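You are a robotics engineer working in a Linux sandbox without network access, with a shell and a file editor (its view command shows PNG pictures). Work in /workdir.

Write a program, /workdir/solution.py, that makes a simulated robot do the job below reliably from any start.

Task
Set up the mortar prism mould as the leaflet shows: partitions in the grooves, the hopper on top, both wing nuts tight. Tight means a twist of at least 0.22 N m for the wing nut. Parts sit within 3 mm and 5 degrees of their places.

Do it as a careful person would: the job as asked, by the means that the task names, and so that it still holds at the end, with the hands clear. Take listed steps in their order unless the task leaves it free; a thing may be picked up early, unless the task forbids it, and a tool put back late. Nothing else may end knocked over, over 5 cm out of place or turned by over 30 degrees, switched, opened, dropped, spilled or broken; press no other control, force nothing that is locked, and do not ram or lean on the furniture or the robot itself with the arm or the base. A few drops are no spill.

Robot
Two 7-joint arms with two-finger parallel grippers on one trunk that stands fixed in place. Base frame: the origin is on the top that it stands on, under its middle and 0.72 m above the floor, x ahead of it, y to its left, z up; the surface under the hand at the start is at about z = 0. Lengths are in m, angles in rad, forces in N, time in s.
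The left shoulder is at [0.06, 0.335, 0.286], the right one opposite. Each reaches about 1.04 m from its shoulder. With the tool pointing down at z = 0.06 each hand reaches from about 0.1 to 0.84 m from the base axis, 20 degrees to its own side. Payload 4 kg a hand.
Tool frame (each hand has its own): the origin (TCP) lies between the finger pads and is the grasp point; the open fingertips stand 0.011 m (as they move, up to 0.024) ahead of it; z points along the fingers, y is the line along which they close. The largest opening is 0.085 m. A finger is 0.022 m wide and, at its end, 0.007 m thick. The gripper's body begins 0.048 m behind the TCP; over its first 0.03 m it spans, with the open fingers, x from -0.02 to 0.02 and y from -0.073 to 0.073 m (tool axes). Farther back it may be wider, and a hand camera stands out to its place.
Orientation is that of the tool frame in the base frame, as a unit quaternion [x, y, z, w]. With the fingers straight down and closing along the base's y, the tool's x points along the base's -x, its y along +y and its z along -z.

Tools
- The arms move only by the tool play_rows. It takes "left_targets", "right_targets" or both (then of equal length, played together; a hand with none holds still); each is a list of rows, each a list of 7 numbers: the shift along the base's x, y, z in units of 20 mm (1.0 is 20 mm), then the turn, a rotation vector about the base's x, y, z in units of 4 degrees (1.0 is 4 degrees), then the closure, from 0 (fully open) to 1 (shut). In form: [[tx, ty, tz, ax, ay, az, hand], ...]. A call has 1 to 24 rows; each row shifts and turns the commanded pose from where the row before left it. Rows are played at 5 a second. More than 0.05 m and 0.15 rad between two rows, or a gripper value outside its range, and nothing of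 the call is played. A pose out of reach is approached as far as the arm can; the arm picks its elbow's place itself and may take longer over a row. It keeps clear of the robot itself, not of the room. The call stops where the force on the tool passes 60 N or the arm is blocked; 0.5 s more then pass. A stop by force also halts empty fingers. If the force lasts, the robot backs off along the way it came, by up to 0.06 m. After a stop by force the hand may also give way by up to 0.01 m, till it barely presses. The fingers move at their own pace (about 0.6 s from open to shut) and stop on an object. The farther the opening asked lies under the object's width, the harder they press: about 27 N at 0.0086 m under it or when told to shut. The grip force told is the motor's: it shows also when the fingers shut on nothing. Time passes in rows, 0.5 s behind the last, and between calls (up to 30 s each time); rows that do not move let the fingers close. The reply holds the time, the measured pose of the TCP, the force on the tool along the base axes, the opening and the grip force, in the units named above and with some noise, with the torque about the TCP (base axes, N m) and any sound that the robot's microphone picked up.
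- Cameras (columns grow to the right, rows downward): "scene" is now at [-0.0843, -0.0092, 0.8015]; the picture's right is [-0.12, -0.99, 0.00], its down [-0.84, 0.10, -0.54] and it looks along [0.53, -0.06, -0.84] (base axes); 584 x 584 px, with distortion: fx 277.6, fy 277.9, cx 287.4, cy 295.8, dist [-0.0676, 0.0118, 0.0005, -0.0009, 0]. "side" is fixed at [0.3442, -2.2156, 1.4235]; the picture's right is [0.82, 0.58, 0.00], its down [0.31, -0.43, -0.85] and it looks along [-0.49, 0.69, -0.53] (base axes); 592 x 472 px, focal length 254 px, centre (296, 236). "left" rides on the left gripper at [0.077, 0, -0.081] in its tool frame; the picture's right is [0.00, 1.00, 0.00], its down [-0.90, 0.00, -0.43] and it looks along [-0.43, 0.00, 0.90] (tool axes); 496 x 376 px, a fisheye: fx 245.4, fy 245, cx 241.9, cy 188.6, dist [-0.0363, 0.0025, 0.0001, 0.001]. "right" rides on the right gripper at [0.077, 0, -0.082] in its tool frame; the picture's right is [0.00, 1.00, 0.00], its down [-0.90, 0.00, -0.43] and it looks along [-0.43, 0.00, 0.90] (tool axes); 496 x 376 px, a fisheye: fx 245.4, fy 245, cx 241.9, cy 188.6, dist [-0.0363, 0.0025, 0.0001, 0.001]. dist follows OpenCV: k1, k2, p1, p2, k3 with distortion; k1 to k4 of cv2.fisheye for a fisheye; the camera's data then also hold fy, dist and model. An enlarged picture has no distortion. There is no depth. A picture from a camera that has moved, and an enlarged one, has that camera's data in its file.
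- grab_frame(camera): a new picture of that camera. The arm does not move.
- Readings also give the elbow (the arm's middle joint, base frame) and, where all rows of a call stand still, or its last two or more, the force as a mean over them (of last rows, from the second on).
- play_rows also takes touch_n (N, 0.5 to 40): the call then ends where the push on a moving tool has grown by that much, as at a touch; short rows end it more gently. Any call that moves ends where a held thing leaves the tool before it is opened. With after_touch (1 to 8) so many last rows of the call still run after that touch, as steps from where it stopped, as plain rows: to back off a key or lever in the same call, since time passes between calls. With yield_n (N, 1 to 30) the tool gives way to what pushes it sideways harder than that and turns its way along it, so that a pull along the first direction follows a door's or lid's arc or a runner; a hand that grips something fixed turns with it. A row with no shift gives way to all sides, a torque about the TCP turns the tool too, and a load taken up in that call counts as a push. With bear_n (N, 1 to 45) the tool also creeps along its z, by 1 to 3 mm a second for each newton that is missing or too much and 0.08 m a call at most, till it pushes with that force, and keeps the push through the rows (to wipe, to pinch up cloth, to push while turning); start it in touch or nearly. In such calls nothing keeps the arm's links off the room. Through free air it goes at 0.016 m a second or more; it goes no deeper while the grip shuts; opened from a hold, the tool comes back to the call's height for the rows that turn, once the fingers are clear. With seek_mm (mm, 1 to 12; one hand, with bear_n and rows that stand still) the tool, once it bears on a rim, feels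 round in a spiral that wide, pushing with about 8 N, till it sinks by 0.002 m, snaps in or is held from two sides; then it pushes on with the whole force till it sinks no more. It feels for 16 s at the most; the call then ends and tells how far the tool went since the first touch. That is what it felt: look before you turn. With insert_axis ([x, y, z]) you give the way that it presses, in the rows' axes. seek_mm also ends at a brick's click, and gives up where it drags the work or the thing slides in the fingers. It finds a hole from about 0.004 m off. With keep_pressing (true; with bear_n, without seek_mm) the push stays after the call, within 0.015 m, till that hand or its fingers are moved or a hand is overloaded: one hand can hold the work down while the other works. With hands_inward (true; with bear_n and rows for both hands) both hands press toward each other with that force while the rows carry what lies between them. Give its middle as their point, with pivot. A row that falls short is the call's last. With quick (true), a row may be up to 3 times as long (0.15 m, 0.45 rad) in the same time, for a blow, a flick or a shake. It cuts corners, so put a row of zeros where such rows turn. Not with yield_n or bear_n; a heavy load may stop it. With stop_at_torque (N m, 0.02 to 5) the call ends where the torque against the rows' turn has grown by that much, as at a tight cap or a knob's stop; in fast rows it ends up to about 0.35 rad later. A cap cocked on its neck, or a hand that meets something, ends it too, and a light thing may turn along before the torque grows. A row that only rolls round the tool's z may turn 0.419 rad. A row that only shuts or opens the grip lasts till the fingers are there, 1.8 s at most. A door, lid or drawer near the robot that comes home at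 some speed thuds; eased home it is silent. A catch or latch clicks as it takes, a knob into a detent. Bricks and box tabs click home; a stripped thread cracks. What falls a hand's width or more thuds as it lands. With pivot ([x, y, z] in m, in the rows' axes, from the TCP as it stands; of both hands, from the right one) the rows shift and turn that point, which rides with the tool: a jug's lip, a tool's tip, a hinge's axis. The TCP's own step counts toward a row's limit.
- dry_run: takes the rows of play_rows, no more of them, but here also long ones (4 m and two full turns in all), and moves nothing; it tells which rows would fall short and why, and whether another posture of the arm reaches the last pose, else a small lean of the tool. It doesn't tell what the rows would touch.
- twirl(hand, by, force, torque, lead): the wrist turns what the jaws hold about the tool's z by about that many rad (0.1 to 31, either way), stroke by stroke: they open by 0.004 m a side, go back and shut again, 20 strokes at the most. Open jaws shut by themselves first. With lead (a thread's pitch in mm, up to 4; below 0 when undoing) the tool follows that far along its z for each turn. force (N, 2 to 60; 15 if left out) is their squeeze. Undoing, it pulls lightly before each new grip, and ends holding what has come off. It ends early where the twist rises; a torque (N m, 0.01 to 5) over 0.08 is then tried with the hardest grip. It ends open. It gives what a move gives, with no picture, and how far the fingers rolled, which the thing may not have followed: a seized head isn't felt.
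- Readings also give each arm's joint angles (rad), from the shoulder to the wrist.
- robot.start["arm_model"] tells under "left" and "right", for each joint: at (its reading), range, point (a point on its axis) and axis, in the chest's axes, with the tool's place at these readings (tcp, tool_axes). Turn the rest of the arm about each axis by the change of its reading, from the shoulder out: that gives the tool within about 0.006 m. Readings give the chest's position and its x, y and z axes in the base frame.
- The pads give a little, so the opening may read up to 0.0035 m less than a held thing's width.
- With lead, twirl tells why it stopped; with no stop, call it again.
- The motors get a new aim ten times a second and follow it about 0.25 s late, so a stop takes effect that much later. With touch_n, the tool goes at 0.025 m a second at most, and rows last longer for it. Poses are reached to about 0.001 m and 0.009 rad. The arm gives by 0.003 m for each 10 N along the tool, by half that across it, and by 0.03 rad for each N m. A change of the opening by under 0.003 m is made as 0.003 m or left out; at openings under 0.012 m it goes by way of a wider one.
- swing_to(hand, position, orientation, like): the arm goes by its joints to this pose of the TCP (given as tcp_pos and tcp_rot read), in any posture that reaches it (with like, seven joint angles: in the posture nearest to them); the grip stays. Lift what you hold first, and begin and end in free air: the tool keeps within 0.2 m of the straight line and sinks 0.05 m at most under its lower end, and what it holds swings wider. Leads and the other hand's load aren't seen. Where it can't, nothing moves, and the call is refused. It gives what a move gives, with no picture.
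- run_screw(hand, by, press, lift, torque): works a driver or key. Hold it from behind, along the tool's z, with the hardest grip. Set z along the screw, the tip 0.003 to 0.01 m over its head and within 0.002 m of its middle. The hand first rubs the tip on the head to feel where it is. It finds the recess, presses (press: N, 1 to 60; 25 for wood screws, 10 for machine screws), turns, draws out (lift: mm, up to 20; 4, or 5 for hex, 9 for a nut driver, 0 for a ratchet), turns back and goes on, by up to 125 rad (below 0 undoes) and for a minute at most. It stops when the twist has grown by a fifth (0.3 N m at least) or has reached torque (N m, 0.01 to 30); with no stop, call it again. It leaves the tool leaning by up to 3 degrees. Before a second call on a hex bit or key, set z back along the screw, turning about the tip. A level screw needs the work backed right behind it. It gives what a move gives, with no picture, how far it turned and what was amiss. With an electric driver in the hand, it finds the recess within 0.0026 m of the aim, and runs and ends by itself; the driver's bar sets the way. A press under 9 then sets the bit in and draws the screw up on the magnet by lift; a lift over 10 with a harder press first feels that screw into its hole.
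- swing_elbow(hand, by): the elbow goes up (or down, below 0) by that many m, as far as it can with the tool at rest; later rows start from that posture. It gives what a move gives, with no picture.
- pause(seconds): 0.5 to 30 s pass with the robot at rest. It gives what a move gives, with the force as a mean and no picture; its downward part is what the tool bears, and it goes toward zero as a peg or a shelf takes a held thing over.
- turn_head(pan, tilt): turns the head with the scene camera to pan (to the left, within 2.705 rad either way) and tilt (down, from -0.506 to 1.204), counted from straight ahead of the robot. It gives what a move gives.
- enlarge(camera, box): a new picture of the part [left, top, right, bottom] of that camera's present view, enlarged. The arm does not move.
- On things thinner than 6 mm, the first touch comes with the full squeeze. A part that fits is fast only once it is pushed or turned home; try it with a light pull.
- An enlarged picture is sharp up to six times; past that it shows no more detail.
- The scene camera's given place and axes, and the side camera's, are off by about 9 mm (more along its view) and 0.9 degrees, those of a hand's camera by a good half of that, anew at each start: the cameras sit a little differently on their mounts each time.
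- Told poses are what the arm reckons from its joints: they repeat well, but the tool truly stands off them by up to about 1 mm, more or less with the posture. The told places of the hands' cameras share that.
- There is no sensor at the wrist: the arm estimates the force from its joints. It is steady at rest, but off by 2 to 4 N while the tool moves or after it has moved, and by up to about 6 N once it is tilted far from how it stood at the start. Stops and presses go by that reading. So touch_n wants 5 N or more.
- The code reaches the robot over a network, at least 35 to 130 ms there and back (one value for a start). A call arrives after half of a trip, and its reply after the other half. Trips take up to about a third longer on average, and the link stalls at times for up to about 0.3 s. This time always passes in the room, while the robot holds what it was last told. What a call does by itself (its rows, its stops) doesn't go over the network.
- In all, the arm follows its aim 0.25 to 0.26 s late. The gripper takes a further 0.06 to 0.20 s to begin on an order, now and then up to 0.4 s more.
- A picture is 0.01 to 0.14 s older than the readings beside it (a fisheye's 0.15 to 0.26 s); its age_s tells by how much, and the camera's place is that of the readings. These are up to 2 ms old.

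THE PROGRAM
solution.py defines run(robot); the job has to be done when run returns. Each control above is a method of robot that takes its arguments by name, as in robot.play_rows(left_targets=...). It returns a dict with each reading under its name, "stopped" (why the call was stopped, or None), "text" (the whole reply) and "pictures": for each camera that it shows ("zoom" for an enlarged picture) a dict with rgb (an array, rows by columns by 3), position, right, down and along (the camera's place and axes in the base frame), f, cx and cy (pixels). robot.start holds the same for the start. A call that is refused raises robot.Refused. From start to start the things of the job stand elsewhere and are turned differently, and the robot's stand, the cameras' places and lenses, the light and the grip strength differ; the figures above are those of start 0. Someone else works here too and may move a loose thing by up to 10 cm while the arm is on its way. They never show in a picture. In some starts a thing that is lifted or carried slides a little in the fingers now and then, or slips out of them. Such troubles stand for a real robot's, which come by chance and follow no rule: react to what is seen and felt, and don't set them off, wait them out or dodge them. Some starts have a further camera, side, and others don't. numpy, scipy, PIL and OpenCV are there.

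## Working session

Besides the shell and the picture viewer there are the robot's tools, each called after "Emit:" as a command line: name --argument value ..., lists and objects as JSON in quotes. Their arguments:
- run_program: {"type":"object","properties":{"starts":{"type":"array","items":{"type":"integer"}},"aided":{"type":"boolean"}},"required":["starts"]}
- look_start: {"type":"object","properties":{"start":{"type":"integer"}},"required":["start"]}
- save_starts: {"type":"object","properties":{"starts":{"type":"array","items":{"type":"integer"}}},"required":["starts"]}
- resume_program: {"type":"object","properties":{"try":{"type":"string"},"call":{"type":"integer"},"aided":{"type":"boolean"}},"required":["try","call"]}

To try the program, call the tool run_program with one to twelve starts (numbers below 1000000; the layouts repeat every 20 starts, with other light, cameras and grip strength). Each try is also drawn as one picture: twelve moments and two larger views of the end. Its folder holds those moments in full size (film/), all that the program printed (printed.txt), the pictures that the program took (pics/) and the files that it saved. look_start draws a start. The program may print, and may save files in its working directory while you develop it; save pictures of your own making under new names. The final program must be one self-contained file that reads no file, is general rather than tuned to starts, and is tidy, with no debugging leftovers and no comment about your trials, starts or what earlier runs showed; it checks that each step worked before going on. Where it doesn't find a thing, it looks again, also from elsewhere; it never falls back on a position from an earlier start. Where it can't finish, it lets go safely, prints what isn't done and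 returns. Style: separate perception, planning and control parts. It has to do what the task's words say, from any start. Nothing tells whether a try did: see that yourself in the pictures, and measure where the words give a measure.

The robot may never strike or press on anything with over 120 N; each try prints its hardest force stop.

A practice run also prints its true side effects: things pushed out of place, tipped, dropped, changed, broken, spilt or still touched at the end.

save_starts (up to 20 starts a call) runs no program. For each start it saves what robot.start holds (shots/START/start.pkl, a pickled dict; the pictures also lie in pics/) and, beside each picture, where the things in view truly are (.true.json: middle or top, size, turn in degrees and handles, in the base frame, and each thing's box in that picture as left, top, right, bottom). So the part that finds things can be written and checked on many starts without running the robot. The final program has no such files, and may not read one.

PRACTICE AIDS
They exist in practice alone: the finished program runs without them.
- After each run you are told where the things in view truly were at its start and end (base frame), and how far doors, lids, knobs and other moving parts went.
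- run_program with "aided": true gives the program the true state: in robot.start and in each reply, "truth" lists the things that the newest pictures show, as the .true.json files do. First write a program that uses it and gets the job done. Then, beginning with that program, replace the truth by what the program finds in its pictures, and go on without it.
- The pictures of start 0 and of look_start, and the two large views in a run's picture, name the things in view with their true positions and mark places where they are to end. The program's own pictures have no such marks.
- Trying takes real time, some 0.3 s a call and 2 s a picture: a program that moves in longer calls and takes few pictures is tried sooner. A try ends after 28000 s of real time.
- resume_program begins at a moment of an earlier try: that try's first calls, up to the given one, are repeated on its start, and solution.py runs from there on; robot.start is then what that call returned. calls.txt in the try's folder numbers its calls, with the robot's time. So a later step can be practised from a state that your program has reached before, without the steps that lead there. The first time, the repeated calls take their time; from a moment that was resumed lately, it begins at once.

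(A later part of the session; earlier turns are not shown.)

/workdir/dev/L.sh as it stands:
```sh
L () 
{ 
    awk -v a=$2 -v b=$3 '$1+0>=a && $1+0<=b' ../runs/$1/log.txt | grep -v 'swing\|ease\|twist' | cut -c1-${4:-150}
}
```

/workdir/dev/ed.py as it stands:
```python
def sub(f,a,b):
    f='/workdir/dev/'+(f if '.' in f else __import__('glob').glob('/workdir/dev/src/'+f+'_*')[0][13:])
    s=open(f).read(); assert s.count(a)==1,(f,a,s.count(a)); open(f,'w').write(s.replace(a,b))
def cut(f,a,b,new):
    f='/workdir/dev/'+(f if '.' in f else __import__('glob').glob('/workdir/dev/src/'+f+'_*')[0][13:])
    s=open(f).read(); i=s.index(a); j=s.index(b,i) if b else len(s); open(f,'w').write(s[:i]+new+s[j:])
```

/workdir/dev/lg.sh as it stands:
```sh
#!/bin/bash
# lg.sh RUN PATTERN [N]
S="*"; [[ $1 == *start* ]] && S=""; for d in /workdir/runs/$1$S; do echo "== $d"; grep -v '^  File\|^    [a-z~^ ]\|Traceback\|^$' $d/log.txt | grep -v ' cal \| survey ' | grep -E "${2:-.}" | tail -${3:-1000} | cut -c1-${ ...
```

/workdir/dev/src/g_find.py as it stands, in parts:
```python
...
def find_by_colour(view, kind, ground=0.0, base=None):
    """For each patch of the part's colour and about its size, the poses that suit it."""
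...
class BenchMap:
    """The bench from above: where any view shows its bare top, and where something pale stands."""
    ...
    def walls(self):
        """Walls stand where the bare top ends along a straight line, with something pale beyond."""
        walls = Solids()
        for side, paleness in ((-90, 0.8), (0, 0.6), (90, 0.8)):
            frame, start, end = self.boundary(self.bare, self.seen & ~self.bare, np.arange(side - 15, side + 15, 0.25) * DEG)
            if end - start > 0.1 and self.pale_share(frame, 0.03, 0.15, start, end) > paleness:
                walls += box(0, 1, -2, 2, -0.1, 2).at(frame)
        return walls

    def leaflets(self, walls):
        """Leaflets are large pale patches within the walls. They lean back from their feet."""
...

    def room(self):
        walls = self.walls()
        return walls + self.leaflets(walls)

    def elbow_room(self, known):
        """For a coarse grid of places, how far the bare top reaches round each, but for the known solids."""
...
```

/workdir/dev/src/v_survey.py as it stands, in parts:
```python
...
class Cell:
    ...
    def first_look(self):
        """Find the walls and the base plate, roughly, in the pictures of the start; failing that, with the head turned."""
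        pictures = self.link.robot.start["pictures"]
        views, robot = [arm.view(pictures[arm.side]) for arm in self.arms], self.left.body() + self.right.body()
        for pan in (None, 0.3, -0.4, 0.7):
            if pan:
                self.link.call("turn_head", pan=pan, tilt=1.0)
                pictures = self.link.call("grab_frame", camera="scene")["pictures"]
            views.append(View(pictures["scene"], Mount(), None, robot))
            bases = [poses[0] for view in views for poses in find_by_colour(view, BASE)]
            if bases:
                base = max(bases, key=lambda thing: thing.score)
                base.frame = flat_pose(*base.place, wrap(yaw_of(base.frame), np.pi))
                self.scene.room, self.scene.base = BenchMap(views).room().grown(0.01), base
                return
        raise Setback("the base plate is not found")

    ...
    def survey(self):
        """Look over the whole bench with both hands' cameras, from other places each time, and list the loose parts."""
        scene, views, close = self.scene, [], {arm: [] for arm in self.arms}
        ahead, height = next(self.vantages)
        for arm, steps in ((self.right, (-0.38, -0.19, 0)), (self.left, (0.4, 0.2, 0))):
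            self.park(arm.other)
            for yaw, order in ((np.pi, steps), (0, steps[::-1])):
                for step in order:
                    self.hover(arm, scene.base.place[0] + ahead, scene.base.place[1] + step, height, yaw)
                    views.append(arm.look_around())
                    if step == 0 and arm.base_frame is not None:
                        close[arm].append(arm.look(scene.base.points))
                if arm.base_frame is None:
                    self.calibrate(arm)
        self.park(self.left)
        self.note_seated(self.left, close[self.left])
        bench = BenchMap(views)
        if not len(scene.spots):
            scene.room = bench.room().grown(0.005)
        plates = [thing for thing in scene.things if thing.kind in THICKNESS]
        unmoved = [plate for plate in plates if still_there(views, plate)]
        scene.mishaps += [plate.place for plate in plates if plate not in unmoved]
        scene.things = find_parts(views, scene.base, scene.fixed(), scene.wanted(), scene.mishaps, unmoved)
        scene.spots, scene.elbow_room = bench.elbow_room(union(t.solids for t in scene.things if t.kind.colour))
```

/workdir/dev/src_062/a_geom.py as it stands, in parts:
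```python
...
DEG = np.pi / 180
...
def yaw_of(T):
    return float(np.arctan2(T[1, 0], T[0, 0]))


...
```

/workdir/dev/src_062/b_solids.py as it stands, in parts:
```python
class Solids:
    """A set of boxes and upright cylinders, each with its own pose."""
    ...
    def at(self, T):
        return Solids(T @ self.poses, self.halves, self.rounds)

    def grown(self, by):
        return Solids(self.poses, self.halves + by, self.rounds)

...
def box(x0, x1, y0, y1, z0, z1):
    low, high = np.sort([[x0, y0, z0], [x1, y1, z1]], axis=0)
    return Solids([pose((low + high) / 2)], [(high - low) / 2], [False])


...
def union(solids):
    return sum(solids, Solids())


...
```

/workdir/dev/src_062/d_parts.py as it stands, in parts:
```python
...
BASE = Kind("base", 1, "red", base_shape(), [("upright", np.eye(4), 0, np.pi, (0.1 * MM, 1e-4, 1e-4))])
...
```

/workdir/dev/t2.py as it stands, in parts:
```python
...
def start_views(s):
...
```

```bash
cd /workdir/dev; export OMP_NUM_THREADS=1; cat dv.py | head -30; cat t2.py | head -30; ls ../shots | tr '\n' ' '; cat src/r_scene.py
```

```text
import glob,pickle,json,time
exec(''.join(open(f).read() for f in sorted(glob.glob('/workdir/dev/src/[a-y]_*.py'))))
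from util import start,truth,save,grid
np.set_printoptions(precision=4,suppress=True,linewidth=170)
def ortho(v,T,x0,x1,y0,y1,z=0,res=0.0005,gridstep=None):
    xs=np.arange(x0,x1,res); ys=np.arange(y1,y0,-res)
    P=np.stack(np.broadcast_arrays(xs[None,:],ys[:,None],z),-1)
    im=sample(v.rgb,v.project(apply(T,P))).copy()
    if gridstep:
        for x in np.arange(np.ceil(x0/gridstep),x1/gridstep)*gridstep:
            for y in np.arange(np.ceil(y0/gridstep),y1/gridstep)*gridstep:
                cv2.circle(im,(round((x-x0)/res),round((y1-y)/res)),1 if abs(x)>1e-6 and abs(y)>1e-6 else 2,(0,255,255),-1)
    return im
def draw(v,items,k=1,others=None):
    im=cv2.resize(v.rgb,None,fx=k,fy=k,interpolation=cv2.INTER_CUBIC)
    for sh,T in items:
        p=apply(T,sh.edges(apply(inverse(T),v.eye))[:,:3])
        s=v.sees(p,sh.solids.grown(-0.3*MM).at(T)+(others or Solids()))
        for u in (v.project(p[s])+0.5)*k-0.5: cv2.circle(im,tuple(np.round(u*16).astype(int)),8,(0,255,255),-1,cv2.LINE_AA,4)
    return im
def six(T): return np.r_[T[:3,3]*1000,Rotation.from_matrix(T[:3,:3]).as_rotvec()/DEG].round(2)
def load(run,name,mount=None,blinds=None):
    d=glob.glob(f'/workdir/runs/{run:03d}_*')[0] if isinstance(run,int) else run
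    f=glob.glob(f'{d}/pics/{name:03d}_*.png')[0]
    p=json.load(open(f[:-4]+'.json')); p['rgb']=cv2.imread(f)[...,::-1].copy()
    return View(p,mount or Mount(),blinds)
def unslim(d,mounts={}):
    v=View.__new__(View); v.rgb=d['rgb']; v.height,v.width=v.rgb.shape[:2]; v.told=d['told']
    v.mount=mounts.setdefault((d['mount'],d['error'].tobytes()),Mount()); v.mount.error=d['error']; v.mount.bench_colour=d.get('tint',v.mount.bench_colour)
    v.blinds=Solids(*d['blinds']); v.arms=Spheres(*d['arms']); v.f=d['f']; v.centre=d['centre']; v.model=d['model']; v.dist=d['dist']
from dv import *
import sys
class FakeLink:
    def __init__(s,st):
        s.readings=st; s.robot=type('R',(),{'start':st})
def start_views(s):
    st=start(s); L=FakeLink(st); arms=[Arm(L,h) for h in ('left','right')]
    sp=Spheres()
    for a in arms:
        c,r,t=link_spheres(a.kinematics,a.joints[None]); x,y,z=a.kinematics.shoulder
        sp+=Spheres(c[0],r)+Spheres(lattice([x],[y],np.linspace(0,z,8)),.055)
    vs=[View(st['pictures'][a.side],a.mount,gripper_solids(a.opening).at(a.pose),sp+gripper_spheres(.085).at(b.pose)) for a,b in (arms,arms[::-1])]
    vs.append(View(st['pictures']['scene'],Mount(),None,sp+gripper_spheres(.085).at(arms[0].pose)+gripper_spheres(.085).at(arms[1].pose)))
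    return vs
def mapimg(m,solids,things=()):
    im=np.zeros(m.bare.shape+(3,),np.uint8); im[m.seen]=80; im[m.bare]=(200,160,110); im[m.pale]=230
    def px(p): return np.round((p[...,[1,0]]-m.cells[0,0,[1,0]])/m.STEP).astype(np.int32)
    for c in solids.corners(): cv2.polylines(im,[cv2.convexHull(px(c))],True,(255,0,0),1)
    for t in things:
        for c in t.solids.corners(): cv2.polylines(im,[cv2.convexHull(px(c))],True,(0,255,255),1)
    return im[::-1,::-1].copy()
if __name__=='__main__':
    ims=[]
    for s in map(int,sys.argv[1:]):
        vs=start_views(s); t=time.time(); m=BenchMap(vs); w=m.walls(); l=m.leaflets(w); t1=time.time()-t; t=time.time()
        b=max((x[0] for v in vs for x in find_by_colour(v,BASE)),key=lambda x:x.score)
        print(s,'%.2f %.2f'%(t1,time.time()-t),'base',b.place[:2].round(3),round(wrap(yaw_of(b.frame),np.pi)/DEG,1),round(b.score,2),'walls',[(round(yaw_of(T)/DEG,1),round(T[:3,3]@T[:3,0]-.5,3)) for T in w.poses],'leaf',[(T[:2,3].round(3),round(yaw_of(T)/DEG),round(2*h[1],2)) for T,h in list(zip(l.poses,l.halves))[1::2]],[x['centre'][:2] for x in truth(s) if x['name']=='leaflet'])
        im=cv2.resize(mapimg(m,w+l,[b]),None,fx=.66,fy=.66,interpolation=cv2.INTER_AREA); cv2.putText(im,str(s),(5,20),0,0.7,(0,255,255),2); ims.append(im)
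    save('a.png',grid(ims,4))
0 1 10 102 106 11 12 13 14 15 16 17 18 19 2 20 200 201 202 203 204 205 206 207 208 209 210 211 212 213 214 215 216 217 218 219 220 221 222 223 224 225 226 227 228 229 230 231 232 233 234 235 236 237 238 239 240 241 242 243 244 245 246 247 248 249 250 251 252 253 254 255 256 257 258 259 260 261 262 263 264 265 266 267 268 269 270 271 272 273 274 275 276 277 3 31 4 40 5 6 7 8 9 

# ======================================================================
# Planning: the scene, the leaflet's steps, and ways to hold each part
# ======================================================================

BENCH = box(-1, 2, -2, 2, -1, 0)
HALF_TURN = turn(Z, np.pi)
TIPPING_TILT = 33 * DEG


class Slot:
    """A part's place in the base plate's frame. From `depth` above it the part can touch the mould."""

    def __init__(self, kind, seat, depth):
        self.kind, self.seat, self.depth = kind, seat, depth
        self.thing, self.tight = None, False

    @property
    def done(self):
        return bool(self.thing) and (self.tight or self.kind is not NUT)

    @property
    def gap(self):
        """How far a nut on its stud is above its sleeve."""
        return self.thing.pose[2, 3] - SLEEVE_TOP


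def leaflet_steps():
    plates, rim = BASE_TOP + PLATE_HEIGHT / 2, BASE_TOP + PLATE_HEIGHT
    ears = rim + EAR_THICKNESS
    return [[Slot(END_PLATE, turn(Z, yaw) @ shift(0, -PIN_Y, plates), PIN_TOP - BASE_TOP) for yaw in (0, np.pi)],
            [Slot(PARTITION, flat_pose(x, 0, plates, np.pi / 2), PLATE_HEIGHT) for x in GROOVES],
            [Slot(HOPPER, flat_pose(0, 0, rim, np.pi / 2), STUD_TOP - rim)],
            [Slot(SLEEVE, shift(0, y, ears + SLEEVE_HEIGHT / 2), STUD_TOP - ears) for y in (-STUD_Y, STUD_Y)],
            [Slot(NUT, shift(0, y, STUD_TOP - 4 * MM), 4 * MM) for y in (-STUD_Y, STUD_Y)]]


class Scene:
    """What is known of the room, the base plate, the loose parts and those set in their slots."""

    def __init__(self):
        self.room, self.base, self.things = Solids(), None, []
        self.steps, self.failures, self.mishaps = leaflet_steps(), [], []
        self.spots, self.elbow_room = np.empty((0, 3)), np.empty(0)

    @property
    def slots(self):
        return [slot for step in self.steps for slot in step]

    def vacant(self, kind):
        return [slot for slot in self.slots if slot.kind is kind and not slot.thing]

    def open_slots(self):
        """The unfinished slots of the leaflet's first unfinished step."""
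        return next(filter(None, ([slot for slot in step if not slot.done] for step in self.steps)), [])

    def assembled(self):
        return [self.base] + [slot.thing for slot in self.slots if slot.thing]

    def wanted(self):
        return {kind: len(self.vacant(kind)) for kind in PARTS}

    def fixed(self):
        return self.room + union(thing.solids for thing in self.assembled())

    def obstacles(self, without=None):
        return self.fixed() + union(thing.solids for thing in self.things if thing is not without)

    def mould(self):
        """All that is assembled, as one shape in the base plate's frame."""
        back = inverse(self.base.frame)
        return Group([(thing.kind.shape, back @ thing.pose) for thing in self.assembled()])

    def seat(self, slot):
        """Where the slot's part has to go. Partitions follow the end plates, which have play on their pins."""
        seat = self.base.frame @ slot.seat
        if slot.kind is PARTITION:
            ends = []
            for plate in (other.thing for other in self.steps[0]):
                grooves = apply(plate.pose, [(x, 0, 0) for x in GROOVES])
                ends.append(grooves[np.linalg.norm(grooves - seat[:3, 3], axis=1).argmin()])
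            way = ends[1] - ends[0]
            seat = flat_pose(*np.mean(ends, axis=0)[:2], seat[2, 3], np.arctan2(way[1], way[0]))
        return seat

    def way_round(self, start, end):
        """Places to pass between two others, so that a small part is not carried over the mould's open cells."""
        cells = box(-0.1, 0.1, -0.105, 0.105, -1, 1).at(self.base.frame)
        corners = apply(self.base.frame, lattice([-0.125, 0.125], [-0.135, 0.135], [0]))
        ways = [np.array([start, *via, end]) * (1, 1, 0) for count in range(3) for via in itertools.permutations(corners, count)]
        ways = [way for way in ways if not any(cells.hide(b[None], a)[0] for a, b in zip(way, way[1:]))]
        return min(ways, key=lambda way: np.linalg.norm(np.diff(way, axis=0), axis=1).sum(), default=[])[1:-1]

    def bare_round(self, points):
        """How far the bare bench top reaches round the points, at the least."""
        nearest = np.linalg.norm(self.spots[:, None, :2] - points[::1 + len(points) // 40, :2], axis=2).argmin(axis=0)
        return self.elbow_room[nearest].min()

    def bareness(self, place):
        """How far the bare bench top reaches round the spots near a place, on average."""
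        return self.elbow_room[np.linalg.norm(self.spots[:, :2] - place[:2], axis=1) < 0.06].mean()

    def replace(self, thing, other=None):
        self.things = [t for t in self.things if t is not thing] + [other] * bool(other)

    def supposing(self, thing, other):
        """This scene with one loose thing put in another's stead."""
        scene = copy.copy(self)
        scene.replace(thing, other)
        return scene

    def when_due(self, kind):
        """This scene as it will be when the turn of that kind of part has come."""
        scene = copy.copy(self)
        scene.steps = [[copy.copy(slot) for slot in step] for step in self.steps]
        for slot in itertools.takewhile(lambda slot: slot.kind is not kind, scene.slots):
            slot.thing = slot.thing or standing(slot.kind, scene.seat(slot))
            scene.things = [thing for thing in scene.things if thing.kind is not slot.kind]
        return scene


def standing(kind, part):
    """The thing for an upright part at that pose."""
    rest = kind.rests[0]
    frame = part @ inverse(rest.lay)
    return Thing(kind, rest, frame, 1.0, frame[2, 3] - rest.height)


def symmetries(kind, flips=False):
    """The turns that leave a part looking the same; with `flips`, also those that stand it on its head."""
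    count = {END_PLATE: 1, SLEEVE: 12}.get(kind, 2)
    turns = [turn(Z, 2 * np.pi * i / count) for i in range(count)]
    return turns + [S @ turn(Y, np.pi) for S in turns if flips and kind not in (HOPPER, NUT)]


class Grip:
    """A way to hold a part. `contact` is the middle of the pads' touch, with the tool's axes, in the part's frame.

    The pads cover the length `bite` of the part, and `width` of it lies between them. Where the hand cannot
    set the part down upright, `tipped` stands it on its rim, so near upright that it rights itself when let go.
    """

    def __init__(self, contact, bite, width, cost=0.0, rolls=(0,)):
        self.contact, self.bite, self.width, self.cost, self.rolls = contact, bite, width, cost, rolls
        self.tool, self.tipped = self.rolled(0), None

    @property
    def across(self):
        """Whether the jaws close along the part's z, as on the edges of a plate."""
        return bool(abs(self.contact[2, 1]) > 0.7)

    def rolled(self, roll):
        """The tool's pose; with a roll about the part's x, the closing jaws tip the part to suit them."""
        centre = pose(self.contact[:3, 3])
        tip = shift(0, 0, self.bite / 2 - tip_ahead(self.width))
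        return centre @ turn(X, roll) @ inverse(centre) @ self.contact @ tip


def from_above(x, top, bite, width, pitch, cost, rolls=(0,)):
    contact = shift(x, 0, top - bite / 2 * np.cos(pitch)) @ DOWN @ turn(Y, pitch)
    return Grip(contact, bite, width, cost + abs(pitch) / (30 * DEG), rolls)


def grips_for(kind):
    """The grips in which a part can be set into the mould."""
    pitches = np.array([0, -12, 12, -25, 25, -35, 35]) * DEG
    if kind is HOPPER:
        return [from_above(0, HOPPER_HEIGHT, 0.018, 0.056, pitch, 0) for pitch in pitches[:5]]
    if kind is SLEEVE:
        return [from_above(0, SLEEVE_HEIGHT / 2, bite, 2 * SLEEVE_RADIUS, pitch, 200 * (0.016 - bite))
                for bite in (0.016, 0.010) for pitch in (*pitches, -50 * DEG, 50 * DEG)]
    if kind is NUT:
        return [from_above(0, HUB_HEIGHT, 0.010, 2 * HUB_RADIUS, 0, 0)]
    rolls = np.array([0, -10, 10, -18, 18, -26, 26, -34, 34, -42, 42]) * DEG
    grips = [from_above(x, PLATE_HEIGHT / 2, bite, THICKNESS[kind], pitch, 120 * (abs(x) + 0.02 - bite), rolls)
             for x in ((0, -0.012, 0.012) if kind is PARTITION else (0,))
             for bite in (0.020, 0.014) for pitch in pitches]
    turned = [Grip(HALF_TURN @ grip.contact, grip.bite, grip.width, grip.cost, rolls) for grip in grips]
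    return grips + turned * (kind is END_PLATE)


def edge_grips(kind):
    """Grips for a plate that lies on a face: across its whole width, with the tool rolled against it if need be."""
    half_thick, half_wide, grips = THICKNESS[kind] / 2, PLATE_HEIGHT / 2, []
    for x, pitch, roll, bite, face in itertools.product(
            (0.016, -0.016, 0, 0.03, -0.03), np.array([0, -12, 12]) * DEG, np.array([0, -3, 3, -6, 6, -15, 15, -28, 28]) * DEG,
            (2 * half_thick - 1.5 * MM, 6 * MM, 4 * MM), (np.eye(4), HALF_TURN)[:1 + (kind is END_PLATE)]):
        sine, cosine = abs(np.sin(roll)), np.cos(roll)
        contact = (face @ turn(X, -np.pi / 2) @ shift(x) @ DOWN @ turn(X, roll) @ turn(Y, pitch)
                   @ shift(0, 0, half_wide * sine - half_thick * cosine + bite / 2))
        cost = 60 * abs(abs(x) - 0.016) + 4 * abs(pitch) + 6 * abs(roll) + 500 * (2 * half_thick - bite)
        grips.append(Grip(contact, bite, 2 * (half_wide * cosine + half_thick * sine), cost))
    return grips


def end_grips(kind):
    """Deep grips near the ends of a standing plate, where a pull has leverage."""
    return [from_above(x, PLATE_HEIGHT / 2, 0.024, THICKNESS[kind], pitch * DEG, 60 * (0.072 - abs(x)))
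            for x in (0.072, -0.072, 0.055, -0.055, 0.04, -0.04) for pitch in (0, -12, 12, -25, 25, -35, 35)]


def taking_grips(kind):
    """Grips on the faces of a plate that the other hand holds out, off its middle to make room for both."""
    return [from_above(x, PLATE_HEIGHT / 2, 0.018, THICKNESS[kind], pitch * DEG, 120 * abs(x))
            for x in np.arange(-0.04, 0.041, 0.0025) for pitch in (0, -12, 12)]


def tipping_grips(kind):
    """Grips for a small part on its side: on the rims of its end faces or, for a sleeve, across its barrel."""
    length, radius, middle = (HUB_HEIGHT, HUB_RADIUS, HUB_HEIGHT / 2) if kind is NUT else (SLEEVE_HEIGHT, SLEEVE_RADIUS, 0)
    axis, grips = shift(0, 0, middle) @ turn(X, np.pi / 2), []
    bite, rolls = 4 * MM, np.array([0, -8, 8, -16, 16])[:3 if kind is NUT else 5] * DEG
    for pitch in (0, -10, 10, -25, 25):
        off_the_wing = 4 * MM * np.sign(pitch) * (kind is NUT)
        contact = axis @ turn(Y, pitch * DEG) @ shift(off_the_wing, 0, bite / 2 - radius)
        grips += [Grip(contact @ side, bite, length, abs(pitch) / 20 + (kind is SLEEVE), rolls) for side in (np.eye(4), HALF_TURN)]
    for lean in (12, 0, 22) * (kind is SLEEVE):
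        contact = shift(0, 0, 0.003) @ turn(Y, (90 - lean) * DEG) @ DOWN @ shift(0, 0, -0.001)
        grips += [Grip(contact @ side, 0.010, 2 * radius, abs(lean - 12) / 30, rolls) for side in (np.eye(4), HALF_TURN)]
    for grip in grips:
        out = -grip.tool[:3, 2]
        level = unit(out * (1, 1, 0))
        rim = pose((middle - length / 2) * Z - radius * level)
        grip.tipped = rim @ turn(np.cross(level, Z), TIPPING_TILT - np.arcsin(out[2])) @ inverse(rim)
    return grips


class Pinch(Grip):
    """A grip in which a small part is only fetched out of a tight place, and laid down as it lay."""


@functools.cache
def pinches(kind):
    """Pinches from all sides: on a sleeve's barrel or end faces; on a nut's hub, both its wing tips or one wing."""
    if kind is SLEEVE:
        sites = [(shift(0, 0, z), 2 * SLEEVE_RADIUS, 0) for z in (0, 0.008)] + [(shift(0.007) @ ON_SIDE, SLEEVE_HEIGHT, 0)]
    else:
        sites = [(shift(0, 0, HUB_HEIGHT / 2) @ turn(Z, yaw), 2 * HUB_RADIUS, 0) for yaw in (0, -0.5, 0.5)]
        sites += [(shift(0, 0, 0.019) @ turn(Z, np.pi / 2), NUT_SPAN, 0.5), (shift(0.0172, 0, 0.0175), WING_THICKNESS, 0.5),
                  (shift(0, 0.006, HUB_HEIGHT / 2) @ ON_SIDE, HUB_HEIGHT, 0)]
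    grips = [Pinch(site @ turn(Y, angle * DEG) @ side @ shift(aside), bite, width, cost + 100 * (abs(aside) + 0.01 - bite))
             for (site, width, cost), angle, side, aside, bite in itertools.product(
                 sites, range(0, 360, 15), (np.eye(4), HALF_TURN), (0, -0.007, 0.007), (0.01, 0.005))]
    return [grip for grip in grips if body_gap(kind.shape.solids, gripper_spheres(grip.width + 3 * MM), [grip.tool])[0] > -0.2 * MM]
```

```bash
cd /workdir/dev; export OMP_NUM_THREADS=1; python3 - <<'E'
from t2 import *
import collections
res=[]
for s in list(range(0,20))+list(range(200,278)):
    vs=start_views(s); m=BenchMap(vs); w=m.walls()
    b=max((x[0] for v in vs for x in find_by_colour(v,BASE)),key=lambda x:x.score)
    o={round(yaw_of(T)/DEG/90):(round(yaw_of(T)/DEG,1),round((T[:3,3]-b.place)@T[:3,0]-.5,3)) for T in w.poses}
    res.append((s,o))
print(collections.Counter(tuple(sorted(o)) for s,o in res))
for k in (0,1,-1):
    a=np.array([o[k] for s,o in res if k in o])
    if len(a): print(k,a.min(0),np.median(a,0),a.max(0))
print([(s,o) for s,o in res if tuple(sorted(o))!=(0,1)])
E
```

```text
Counter({(0, 1): 98})
0 [-2.7    0.403] [0.2   0.422] [2.7   0.445]
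1 [87.8    0.523] [90.     0.541] [92.3    0.563]
[]
```

```bash
cd /workdir/dev; export OMP_NUM_THREADS=1; python3 - <<'E'
from ed import *
sub('g','''        """Walls stand where the bare top ends along a straight line, with something pale beyond."""
        walls = Solids()
''','''        """The walls by their sides. They stand where the bare top ends along a straight line, with something pale beyond."""
        walls = {}
''')
sub('g','walls += box(0, 1, -2, 2, -0.1, 2).at(frame)','walls[side] = box(0, 1, -2, 2, -0.1, 2).at(frame)')
sub('g','''    def room(self):
        walls = self.walls()
        return walls + self.leaflets(walls)

''','')
sub('r','''        self.room, self.base, self.things = Solids(), None, []
''','''        self.walls, self.room, self.base, self.things = {}, Solids(), None, []
''')
sub('r','''    def vacant(self, kind):''','''    def map_room(self, bench, margin):
        """Take the walls and leaflets from a map of the bench. A wall that it does not show stays where it was seen."""
        self.walls.update(bench.walls())
        walls = union(self.walls.values())
        self.room = (walls + bench.leaflets(walls)).grown(margin)

    def vacant(self, kind):''')
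sub('v','''                self.scene.room, self.scene.base = BenchMap(views).room().grown(0.01), base
                return
''','''                self.scene.base = base
                return self.scene.map_room(BenchMap(views), 0.01)
''')
sub('v','scene.room = bench.room().grown(0.005)','scene.map_room(bench, 0.005)')
E
grep -n "room()\|\.walls()" *.py | head -20; grep -n "def union" -A6 src/b_solids.py; ./lg.sh 064 'SETBACK| ! ' 30 150
```

```text
t2.py:25:        vs=start_views(s); t=time.time(); m=BenchMap(vs); w=m.walls(); l=m.leaflets(w); t1=time.time()-t; t=time.time()
t20.py:15:    print(run,'%.3f'%d['base'].place[0],show(BenchMap(d['views']).room().grown(0.005)))
t4.py:11:    t0=time.time(); room=BenchMap(vs).room(); fixed=room+base.solids; t1=time.time()
t6.py:6:    d=survey(s); vs=d['views'][2:]; base=Thing(BASE,BASE.rests[0],d['base']); m=BenchMap(vs); room=m.room()
t7.py:9:        m=BenchMap(vs); sc.room=m.room().grown(0.005); th=find_parts(vs,sc.base,sc.fixed(),sc.wanted(),[])
79:def union(solids):
80-    return sum(solids, Solids())
81-
82-
83-class Shape:
84-    """A rigid thing: its solids, and the edges by which it is seen.
85-
== /workdir/runs/064_start280
 198 p34 633s   ! play_rows stopped in row 2 (right hand): the held thing left the tool; the commanded pose is now the measured one
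 198 p34 633s SETBACK Lost('the end plate slipped out of the jaws')
 376 p73 880s   ! play_rows heard: thud stopped in row 9 (left hand): the held thing left the tool; the commanded pose is now the measured one
 376 p73 880s SETBACK Lost('the partition slipped out of the jaws')
 463 p91 1048s SETBACK Jammed('the jaws do not get round the partition')
 539 p109 1169s SETBACK Lost('the jaws do not close on the partition as planned')
 716 p145 1439s   ! play_rows stopped in row 5 (left hand): the held thing left the tool; the commanded pose is now the measured one
 716 p145 1439s SETBACK Lost('the partition slipped out of the jaws')
1055 p199 1975s SETBACK Lost('the jaws do not close on the wing nut as planned')
1249 p224 2328s   ! play_rows stopped in row 16 (right hand): the torque grew by the amount asked; the commanded pose is now the measured one
1268 p224 2359s   ! play_rows stopped in row 12 (right hand): the torque grew by the amount asked; the commanded pose is now the measured one
1277 p224 2367s   ! play_rows stopped in row 6 (right hand): the torque grew by the amount asked; the commanded pose is now the measured one
1296 p228 2388s   ! play_rows stopped in row 6 (right hand): the torque grew by the amount asked; the commanded pose is now the measured one
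1310 p228 2410s   ! play_rows stopped in row 2 (right hand): the torque grew by the amount asked; the commanded pose is now the measured one
1319 p228 2417s   ! play_rows stopped in row 4 (right hand): the torque grew by the amount asked; the commanded pose is now the measured one
1336 p232 2434s   ! play_rows stopped in row 5 (right hand): the torque grew by the amount asked; the commanded pose is now the measured one
== /workdir/runs/064_start281
 428 p80 622s SETBACK Blocked('the right arm finds no clear way')
 534 p90 817s   ! play_rows the right wrist leant on something, up to 49 N stopped in row 2 (right hand): the force on the tool passed its limit at 60
 536 p91 818s   ! play_rows the right wrist leant on something, up to 28 N
 537 p91 820s   ! play_rows the right wrist leant on something, up to 33 N stopped in row 2 (right hand): the arm was blocked; the commanded pose is n
 537 p91 820s SETBACK Setback('the right arm was stopped: stopped in row 2 (right hand): the arm was blocked; the commanded pose is now the measured o
 700 p100 1138s   ! play_rows stopped in row 19 (left hand): the torque grew by the amount asked; the commanded pose is now the measured one
 709 p100 1146s   ! play_rows stopped in row 5 (left hand): the torque grew by the amount asked; the commanded pose is now the measured one
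 736 p104 1193s   ! play_rows stopped in row 16 (right hand): the torque grew by the amount asked; the commanded pose is now the measured one
 749 p104 1210s   ! play_rows stopped in row 3 (right hand): the torque grew by the amount asked; the commanded pose is now the measured one
 758 p104 1217s   ! play_rows stopped in row 4 (right hand): the torque grew by the amount asked; the commanded pose is now the measured one
 775 p108 1233s   ! play_rows stopped in row 6 (right hand): the torque grew by the amount asked; the commanded pose is now the measured one
== /workdir/runs/064_start282
 320 p67 497s SETBACK Lost('the sleeve is not where it was seen')
 677 p114 1074s   ! play_rows stopped in row 17 (right hand): the torque grew by the amount asked; the commanded pose is now the measured one
 691 p114 1093s   ! play_rows stopped in row 6 (right hand): the torque grew by the amount asked; the commanded pose is now the measured one
 700 p114 1102s   ! play_rows stopped in row 8 (right hand): the torque grew by the amount asked; the commanded pose is now the measured one
 731 p118 1151s   ! play_rows stopped in row 9 (left hand): the torque grew by the amount asked; the commanded pose is now the measured one
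 754 p122 1187s   ! play_rows stopped in row 5 (right hand): the torque grew by the amount asked; the commanded pose is now the measured one
== /workdir/runs/064_start284
 441 p84 687s   ! play_rows the right tool went since the first touch: [-0.0007, -0.0006, -0.0346] stopped in row 2 (right hand): it sank and bears ag
 655 p101 1072s   ! play_rows stopped in row 16 (right hand): the torque grew by the amount asked; the commanded pose is now the measured one
 664 p101 1079s   ! play_rows stopped in row 3 (right hand): the torque grew by the amount asked; the commanded pose is now the measured one
 685 p105 1107s   ! play_rows stopped in row 14 (left hand): the torque grew by the amount asked; the commanded pose is now the measured one
 700 p105 1132s   ! play_rows stopped in row 19 (left hand): the torque grew by the amount asked; the commanded pose is now the measured one
 715 p105 1150s   ! play_rows stopped in row 4 (left hand): the torque grew by the amount asked; the commanded pose is now the measured one
 724 p105 1158s   ! play_rows stopped in row 3 (left hand): the torque grew by the amount asked; the commanded pose is now the measured one
 745 p109 1185s   ! play_rows stopped in row 6 (right hand): the torque grew by the amount asked; the commanded pose is now the measured one
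== /workdir/runs/064_start285
 118 p27 213s   ! play_rows stopped in row 2 (right hand): the held thing left the tool; the commanded pose is now the measured one
 118 p27 213s SETBACK Lost('the end plate slipped out of the jaws')
 686 p116 1049s   ! play_rows stopped in row 8 (right hand): the torque grew by the amount asked; the commanded pose is now the measured one
 695 p116 1056s   ! play_rows stopped in row 2 (right hand): the torque grew by the amount asked; the commanded pose is now the measured one
 714 p120 1075s   ! play_rows stopped in row 6 (right hand): the torque grew by the amount asked; the commanded pose is now the measured one
 723 p120 1082s   ! play_rows stopped in row 3 (right hand): the torque grew by the amount asked; the commanded pose is now the measured one
 743 p124 1102s   ! play_rows stopped in row 6 (right hand): the torque grew by the amount asked; the commanded pose is now the measured one
== /workdir/runs/064_start288
 579 p93 820s   ! play_rows stopped in row 10 (right hand): the torque grew by the amount asked; the commanded pose is now the measured one
 588 p93 829s   ! play_rows stopped in row 7 (right hand): the torque grew by the amount asked; the commanded pose is now the measured one
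 617 p97 877s   ! play_rows stopped in row 24 (right hand): the torque grew by the amount asked; the commanded pose is now the measured one
 630 p97 892s   ! play_rows stopped in row 7 (right hand): the torque grew by the amount asked; the commanded pose is now the measured one
 647 p101 908s   ! play_rows stopped in row 6 (right hand): the torque grew by the amount asked; the commanded pose is now the measured one
== /workdir/runs/064_start289
 456 p84 654s   ! play_rows the left tool went since the first touch: [-0.0003, 0.0016, 0.0] stopped in row 2 (left hand): it sank and bears again, or
 725 p108 1094s   ! play_rows stopped in row 11 (right hand): the torque grew by the amount asked; the commanded pose is now the measured one
 734 p108 1101s   ! play_rows stopped in row 5 (right hand): the torque grew by the amount asked; the commanded pose is now the measured one
 760 p112 1136s   ! play_rows stopped in row 24 (left hand): the torque grew by the amount asked; the commanded pose is now the measured one
 773 p112 1156s   ! play_rows stopped in row 18 (left hand): the torque grew by the amount asked; the commanded pose is now the measured one
 787 p112 1172s   ! play_rows stopped in row 2 (left hand): the torque grew by the amount asked; the commanded pose is now the measured one
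 796 p112 1179s   ! play_rows stopped in row 3 (left hand): the torque grew by the amount asked; the commanded pose is now the measured one
 814 p116 1197s   ! play_rows stopped in row 6 (left hand): the torque grew by the amount asked; the commanded pose is now the measured one
== /workdir/runs/064_start291
 206 p29 894s   ! play_rows stopped in row 8 (left hand): the held thing left the tool; the commanded pose is now the measured one
 206 p29 894s SETBACK Lost('the end plate slipped out of the jaws')
 414 p65 1210s SETBACK Jammed('the jaws do not close on the partition as planned')
 903 p136 2026s   ! play_rows stopped in row 13 (left hand): the torque grew by the amount asked; the commanded pose is now the measured one
 912 p136 2033s   ! play_rows stopped in row 4 (left hand): the torque grew by the amount asked; the commanded pose is now the measured one
 937 p140 2071s   ! play_rows stopped in row 24 (right hand): the torque grew by the amount asked; the commanded pose is now the measured one
 950 p140 2085s   ! play_rows stopped in row 3 (right hand): the torque grew by the amount asked; the commanded pose is now the measured one
 959 p140 2094s   ! play_rows stopped in row 7 (right hand): the torque grew by the amount asked; the commanded pose is now the measured one
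 979 p144 2120s   ! play_rows stopped in row 6 (left hand): the torque grew by the amount asked; the commanded pose is now the measured one
== /workdir/runs/064_start292
 400 p75 577s   ! swing_to heard: thud stopped (left hand): the held thing left the tool; the commanded pose is now the measured one
 400 p75 577s SETBACK Lost('the wing nut slipped out of the jaws')
 527 p101 759s SETBACK Lost('the jaws do not close on the wing nut as planned')
 781 p130 1220s   ! play_rows stopped in row 15 (right hand): the torque grew by the amount asked; the commanded pose is now the measured one
 805 p134 1249s   ! play_rows stopped in row 15 (left hand): the torque grew by the amount asked; the commanded pose is now the measured one
 820 p134 1270s   ! play_rows stopped in row 10 (left hand): the torque grew by the amount asked; the commanded pose is now the measured one
 840 p138 1299s   ! play_rows stopped in row 6 (right hand): the torque grew by the amount asked; the commanded pose is now the measured one
== /workdir/runs/064_start293
 643 p99 1044s   ! play_rows stopped in row 14 (left hand): the torque grew by the amount asked; the commanded pose is now the measured one
 652 p99 1052s   ! play_rows stopped in row 3 (left hand): the torque grew by the amount asked; the commanded pose is now the measured one
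 674 p103 1081s   ! play_rows stopped in row 6 (right hand): the torque grew by the amount asked; the commanded pose is now the measured one
 688 p103 1101s   ! play_rows stopped in row 5 (right hand): the torque grew by the amount asked; the commanded pose is now the measured one
 697 p103 1109s   ! play_rows stopped in row 3 (right hand): the torque grew by the amount asked; the commanded pose is now the measured one
 706 p103 1116s   ! play_rows stopped in row 2 (right hand): the torque grew by the amount asked; the commanded pose is now the measured one
 723 p107 1134s   ! play_rows stopped in row 6 (right hand): the torque grew by the amount asked; the commanded pose is now the measured one
== /workdir/runs/064_start295
 651 p97 1044s   ! play_rows stopped in row 16 (left hand): the torque grew by the amount asked; the commanded pose is now the measured one
 660 p97 1052s   ! play_rows stopped in row 3 (left hand): the torque grew by the amount asked; the commanded pose is now the measured one
 693 p101 1096s   ! play_rows stopped in row 3 (right hand): the torque grew by the amount asked; the commanded pose is now the measured one
 706 p101 1116s   ! play_rows stopped in row 5 (right hand): the torque grew by the amount asked; the commanded pose is now the measured one
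 726 p105 1135s   ! play_rows stopped in row 6 (right hand): the torque grew by the amount asked; the commanded pose is now the measured one
== /workdir/runs/064_start298
 185 p36 267s SETBACK Lost('the jaws do not close on the partition as planned')
 256 p54 370s SETBACK Lost('the jaws do not close on the partition as planned')
 648 p124 925s   ! play_rows stopped in row 4 (right hand): the held thing left the tool; the commanded pose is now the measured one
 648 p124 925s SETBACK Lost('the wing nut slipped out of the jaws')
 757 p146 1086s   ! play_rows stopped in row 9 (left hand): the held thing left the tool; the commanded pose is now the measured one
 757 p146 1086s SETBACK Lost('the wing nut slipped out of the jaws')
1020 p180 1531s   ! play_rows stopped in row 12 (left hand): the torque grew by the amount asked; the commanded pose is now the measured one
1029 p180 1538s   ! play_rows stopped in row 3 (left hand): the torque grew by the amount asked; the commanded pose is now the measured one
1054 p184 1574s   ! play_rows stopped in row 6 (left hand): the torque grew by the amount asked; the commanded pose is now the measured one
1074 p188 1597s   ! play_rows stopped in row 6 (right hand): the torque grew by the amount asked; the commanded pose is now the measured one
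```

```bash
cd /workdir/dev; python3 - <<'E'
from ed import *
sub('t7.py','sc.room=m.room().grown(0.005)','sc.map_room(m,0.005)')
E
source L.sh; L 064_start298 165 300 200
```

```text
 175 p36 253s  see partition flat (0.3376 0.5667 0.0069) 1 s0.85 was [ 0.6  0.5  1.7 -4.8 -0.7 -0.3]
 175 p36 253s PLAN left edges pitch0 roll3 bite6 open56 c8.7
 180 p36 261s    felt for it -0.9 [-0.3 -0.9  0.9] 0.0264
 182 p36 264s    edges -9.3 [ 0.  -3.7  4.5] 0.0328
 185 p36 267s SETBACK Lost('the jaws do not close on the partition as planned')
 238 p52 334s   mould [ 0.4 -0.4 -0.1 -0.   0.   0.1] 
 238 p52 334s   misfit partition [3.3077 0.2332 1.4372] 0.2
 238 p52 334s   seated? partition 0.24 352
 238 p52 334s   mould [ 0.4 -0.3 -0.1 -0.   0.   0.1] 
 238 p52 334s   misfit partition [0.0105 0.2173 2.4192] 0.3
 238 p52 334s   seated? partition 0.18 364
 238 p52 334s   mould [ 0.4 -0.3 -0.1 -0.   0.   0.1] 
 238 p52 334s   misfit partition [-0.9121  2.0767 -0.713 ] 0.2
 238 p52 334s   seated? partition 0.12 360
 238 p52 334s   mould [ 0.4 -0.3 -0.1 -0.   0.   0.1] 
 238 p52 334s   misfit partition [-0.7686 -0.1252  1.8098] 0.3
 238 p52 334s   seated? partition 0.24 395
 238 p52 334s survey partition upright (0.3341 0.4962 0.0230) -1 s0.84; partition upright (0.3425 0.4057 0.0244) -0 s0.84; partition flat (0.3390 0.5689 0.0051) -0 s0.83; partition upright (0.1515 0.4
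 238 p52 334s   TRUE partition plate [0.338, 0.569, 0.005] 0.0 90 ('flat', array([ 1., -0.,  0.]))
 238 p52 334s ----
 246 p54 352s  see partition flat (0.3388 0.5697 0.0052) -0 s0.81 was [-0.2  0.8  0.1 -0.2  0.9  0.3]
 246 p54 352s PLAN left edges pitch0 roll-3 bite6 open56 c8.5
 251 p54 364s    felt for it 0.6 [1.  0.  2.6] 0.0262
 253 p54 366s    edges -9.3 [-0.9 -3.2  7.7] 0.0324
 256 p54 370s SETBACK Lost('the jaws do not close on the partition as planned')
 283 p62 402s    elbow off [ 0.0095 -0.0341 -0.0051] [-1.42  0.12 -1.64  1.96  0.13  1.19 -0.27] [-1.36  0.2  -1.67  1.96  0.22  1.22 -0.39]
 293 p64 419s    elbow off [-0.023   0.0187  0.0578] [ 1.35  1.24  2.    1.79 -1.13  1.89 -2.02] [ 1.39  1.09  1.85  1.79 -1.04  1.71 -2.11]
```

```bash
cd /workdir/dev; source L.sh; L 064_start298 301 345 200; grep -h -A1 "felt for" ../runs/064_*/log.txt | cut -c1-120; sed -n 176,186p ../runs/064_start298/calls.txt; cat hooks.py | head -70
```

```text
 311 p70 443s   mould [ 0.2 -0.8 -0.2 -0.1 -0.   0.1] 
 311 p70 443s   misfit partition [-1.7538  0.1513  1.4935] 0.7
 311 p70 443s   seated? partition 0.37 345
 311 p70 443s   mould [ 0.2 -0.8 -0.2 -0.1 -0.   0.1] 
 311 p70 443s   misfit partition [-0.1401  1.5643 -0.1224] 0.4
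 311 p70 443s   seated? partition 0.18 374
 311 p70 443s   mould [ 0.2 -0.8 -0.2 -0.1 -0.   0.1] 
 311 p70 443s   misfit partition [-0.7728 -0.5128  1.4832] 0.1
 311 p70 443s   seated? partition 0.19 365
 311 p70 443s   mould [ 0.2 -0.8 -0.2 -0.1 -0.   0.1] 
 311 p70 443s   misfit partition [ 0.1432 -0.1293  1.6804] 0.2
 311 p70 443s   seated? partition 0.25 393
 311 p70 443s survey partition upright (0.3429 0.4063 0.0241) -0 s0.88; partition upright (0.3345 0.4964 0.0237) -1 s0.86; partition askew (0.3362 0.5717 0.0093) -1 s0.80; partition upright (0.1515 0.
 311 p70 443s   TRUE partition plate [0.338, 0.573, 0.005] 0.0 90 ('askew', array([-2., -1.,  4.]))
 311 p70 443s ----
 312 p70 454s    narrow or way out False
 325 p72 474s  see partition flat (0.3382 0.5730 0.0065) 0 s0.91 was [ 2.   1.4 -2.8 -2.  -0.9  1.7]
 325 p72 474s PLAN left edges pitch0 roll3 bite6 open56 c10.0
 331 p72 482s    felt for it -2.5 [ 1.2  0.3 -1. ] 0.0248
 332 p72 483s    edges -0.5 [ 0.8 -2.1 -0.8] 0.0251
 333 p72 484s   grasp w=0.0400 27.3
 335 p72 487s    narrow or way out True
 343 p72 506s   offer left [ 363.9 -110.8  140.3  136.3   -0.1    0. ] [ 1.2  0.7  0.7  2.1 -1.7  1.   0.8] [-0.6  0.7 -0.6  1.9 -0.5  1.1 -2.6] [-18.2   0.   26.4 179.    0.   18.8]
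 345 p73 506s   offered [-0.5  0.6  0.5 -0.7 -0.1  0.2] 0.93 171
 534 p109 1163s    felt for it 1.8 [-1.6  1.8  2.7] 0.035
 536 p109 1165s    edges -10.0 [-1.   2.2  8.3] 0.0424
--
 619 p131 1279s    felt for it -4.2 [-0.2 -1.   1.3] 0.0353
 621 p131 1281s    edges 0.3 [ 0.7 -1.4 -0.8] 0.0373
--
 795 p163 1608s    felt for it 0.2 [ 1.5 -0.2 -1. ] 0.0326
 796 p163 1609s    edges 0.3 [ 2.5  0.7 -1. ] 0.0325
--
 184 p36 263s    felt for it 0.5 [-0.5  0.1  2.5] 0.0276
 186 p36 265s    edges -0.1 [-0.8 -1.   2.4] 0.0316
--
 273 p47 988s    felt for it -4.0 [-0.1  1.2  4.5] 0.033
 275 p47 990s    edges -0.1 [-1.1  1.2  2. ] 0.0371
--
 180 p36 261s    felt for it -0.9 [-0.3 -0.9  0.9] 0.0264
 182 p36 264s    edges -9.3 [ 0.  -3.7  4.5] 0.0328
--
 251 p54 364s    felt for it 0.6 [1.  0.  2.6] 0.0262
 253 p54 366s    edges -9.3 [-0.9 -3.2  7.7] 0.0324
--
 331 p72 482s    felt for it -2.5 [ 1.2  0.3 -1. ] 0.0248
 332 p72 483s    edges -0.5 [ 0.8 -2.1 -0.8] 0.0251
176 255.3 s play_rows
177 256.1 s play_rows
178 258.9 s play_rows
179 259.8 s play_rows
180 261.1 s play_rows
181 261.8 s play_rows
182 263.5 s play_rows
183 264.9 s play_rows
184 266.3 s play_rows
185 267.3 s play_rows
186 271.9 s play_rows


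import pickle, time, traceback
STRICT=False; LIMIT=1900
np.set_printoptions(precision=4,suppress=True,linewidth=200)
def six(T): return np.r_[T[:3,3]*1000,Rotation.from_matrix(T[:3,:3]).as_rotvec()/DEG].round(1)
LOG=open('log.txt','w'); NOW={'t':0,'n':0,'p':0}
def say(*a): print('%4d p%d %.0fs'%(NOW['n'],NOW['p'],NOW['t']),*a,file=LOG,flush=True)
def truth(link,name,near=None):
    if 'truth' in link.robot.start:
        t=[x for x in link.call('grab_frame',camera='scene')['truth'] if name in x['name']]
        if near is not None: t=sorted(t,key=lambda x:np.linalg.norm(x['centre']-near[:3,3]))[:1]
        say('     truth',[(x['centre'],x['yaw'],x.get('tilt')) for x in t],'' if near is None else near[:3,3])
_call=Link.call
def call(self,name,**k):
    NOW['n']+=1
    if NOW['t']>LIMIT: raise RuntimeError('time')
    r=_call(self,name,**k); NOW['t']=r.get('time_s',NOW['t']); NOW['p']+=name in('grab_frame','enlarge')
    NOW.setdefault('truth',{}).update({(NOW['p'],i):x for i,x in enumerate(r.get('truth') or [])} if name=='grab_frame' else {})
    extra=[l[:130] for l in r.get('text','').split('\n') if l and not l.startswith(('left','right','chest','head','time_s','picture')) and 'as much as was asked' not in l and not l.startswith(('hardest press','stops so far'))]
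    if extra and name not in('grab_frame','enlarge'): say('  !',name,*extra)
    return r
Link.call=call
def slim(v): return dict(rgb=v.rgb,told=v.told,f=v.f,centre=v.centre,model=v.model,dist=v.dist,blinds=(v.blinds.poses,v.blinds.halves,v.blinds.rounds),arms=(v.arms.centres,v.arms.radii),error=v.mount.error,mount=id(v.mount),tint=v.mount.bench_colour)
def slim_thing(t): return ((BASE,*PARTS).index(t.kind),*((t.kind.rests.index(t.rest),t.frame) if t.rest in t.kind.rests else (-1,t.pose)),t.score,t.ground)
def fat_thing(a,b,*c): k=(BASE,*PARTS)[a]; return Thing(k,k.rests[b],*c) if b>=0 else askew(k,*c[:2])
def keep(name,views,**k): pickle.dump(dict(views=[slim(v) for v in views],**k),open('v%03d_%s.pkl'%(NOW['p'],name),'wb'))
def wrap_fn(owner,name,after):
    f=owner[name] if isinstance(owner,dict) else getattr(owner,name)
    def g(*a,**k):
        r=f(*a,**k); after(r,*a); return r
    owner.__setitem__(name,g) if isinstance(owner,dict) else setattr(owner,name,g)
def th(t): return t and '%s %s (%.4f %.4f %.4f) %.0f s%.2f'%(t.kind.name,t.rest.name,*t.place,yaw_of(t.frame)/DEG,t.score)
def desc(p):
    if not p: return 'NONE'
    if not p.grip: return 'SHOVE %s %s lean%.0f c%.1f'%(p.arm.side,((p.place.tool-p.pick.tool)[:2,3]*1e3).round(),tilt_of(p.pick.tool@DOWN)/DEG,p.cost)
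    g=p.grip; return ('PINCH%.0f '%(g.width*1e3))*isinstance(g,Pinch)+'%s %s pitch%.0f roll%.0f bite%.0f open%.0f c%.1f'%(p.arm.side,'-> '+th(p.result) if p.result else 'slot' if p.place else 'edges',np.arcsin(g.contact[0,2])/DEG,np.arcsin(p.pick.tool[2,1])/DEG,g.bite*1e3,p.pick.opening*1e3,p.cost)
wrap_fn(Arm,'swing',lambda r,a,T,q: say('  swing',a.side,a.pose[:3,3],a.joints.round(1)))
PRED={}; TRAILS=open('trails.pkl','wb')
def predicted(router,arm,route=None):
    if route is not None: PRED['q']=None if route.swings else router.trace(arm.joints[None],route.before)[0][0,-1]
    elif PRED['q'] is not None:
        e=arm.kinematics.forward(np.array([PRED['q'],arm.joints]))[1][:,3]
        if np.linalg.norm(e[0]-e[1])>0.03: say('   elbow off',e[1]-e[0],PRED['q'].round(2),arm.joints.round(2))
_rows=Arm.rows_to
def rows_to(self,poses):
    pickle.dump((self.side,self.joints,self.pose,np.array(poses)),TRAILS); TRAILS.flush(); return _rows(self,poses)
Arm.rows_to=rows_to
wrap_fn(Cell,'calibrate',lambda r,c,a: say('cal',six(a.base_frame),round(c.scene.base.score,2),six(a.mount.error)))
def _parts(r,views,base,fixed,wanted,mishaps,unmoved):
    say('survey','; '.join(th(t) for t in r)); pickle.dump(dict(truth=NOW.get('truth'),views=[slim(v) for v in views],base=base.frame,fixed=fixed.__dict__,mishaps=mishaps,unmoved=[slim_thing(t) for t in unmoved],wanted=[wanted[k] for k in PARTS]),open('survey%03d.pkl'%NOW['p'],'wb'))
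wrap_fn(globals(),'find_parts',_parts)
def _rec(r,view,thing,others): say(' see',th(r),'was',six(inverse(thing.frame)@r.frame) if r else th(thing)); keep('see',view,thing=slim_thing(thing),others=others.__dict__)
wrap_fn(globals(),'recognise',_rec)
def _held(r,view,kind,guess,tool,others,*a): say('  held',six(inverse(guess)@r.pose),round(r.support,2),r.count); keep('held',view,kind=kind.name,guess=guess,tool=tool,others=others.__dict__)
wrap_fn(globals(),'fit_held',_held)
def _off(r,view,kind,guess,others): say('  offered',six(inverse(guess)@r.pose),round(r.support,2),r.count); keep('offer',[view],kind=kind.name,guess=guess,others=others.__dict__)
wrap_fn(globals(),'fit_offered',_off)
wrap_fn(globals(),'fit_mould',lambda r,view,scene,guess,o: say('  mould',six(inverse(guess)@r),'FAILED'*(r is guess)))
wrap_fn(Fitter,'line_up',lambda r,*a: say('PLAN',desc(r)))
wrap_fn(Fitter,'close_on',lambda r,f,a,*p: say('  grasp w=%.4f'%a.opening,a.reading('grasp_force')))
wrap_fn(Arm,'set_opening',lambda r,a,o: TRACE and say('  open',o,a.opening))
TRACE=False
wrap_fn(Fitter,'lower_into',lambda r,f,arm,slot,goal,o: say('  lowered',six(inverse(r)@arm.part),arm.force))
def self_link(arm): return arm.link
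wrap_fn(globals(),'find_seated',lambda r,views,scene,frame,slot,g: keep('seated%d'%scene.slots.index(slot),views,frame=frame,guesses=g))
_misfit=misfit
def misfit(kind,part,seat):
    r=_misfit(kind,part,seat); say('  misfit',kind.name,(part[:3,3]-seat[:3,3])*1e3,'%.1f'%(r[1]/DEG)); return r
def checkpoint(f):
```

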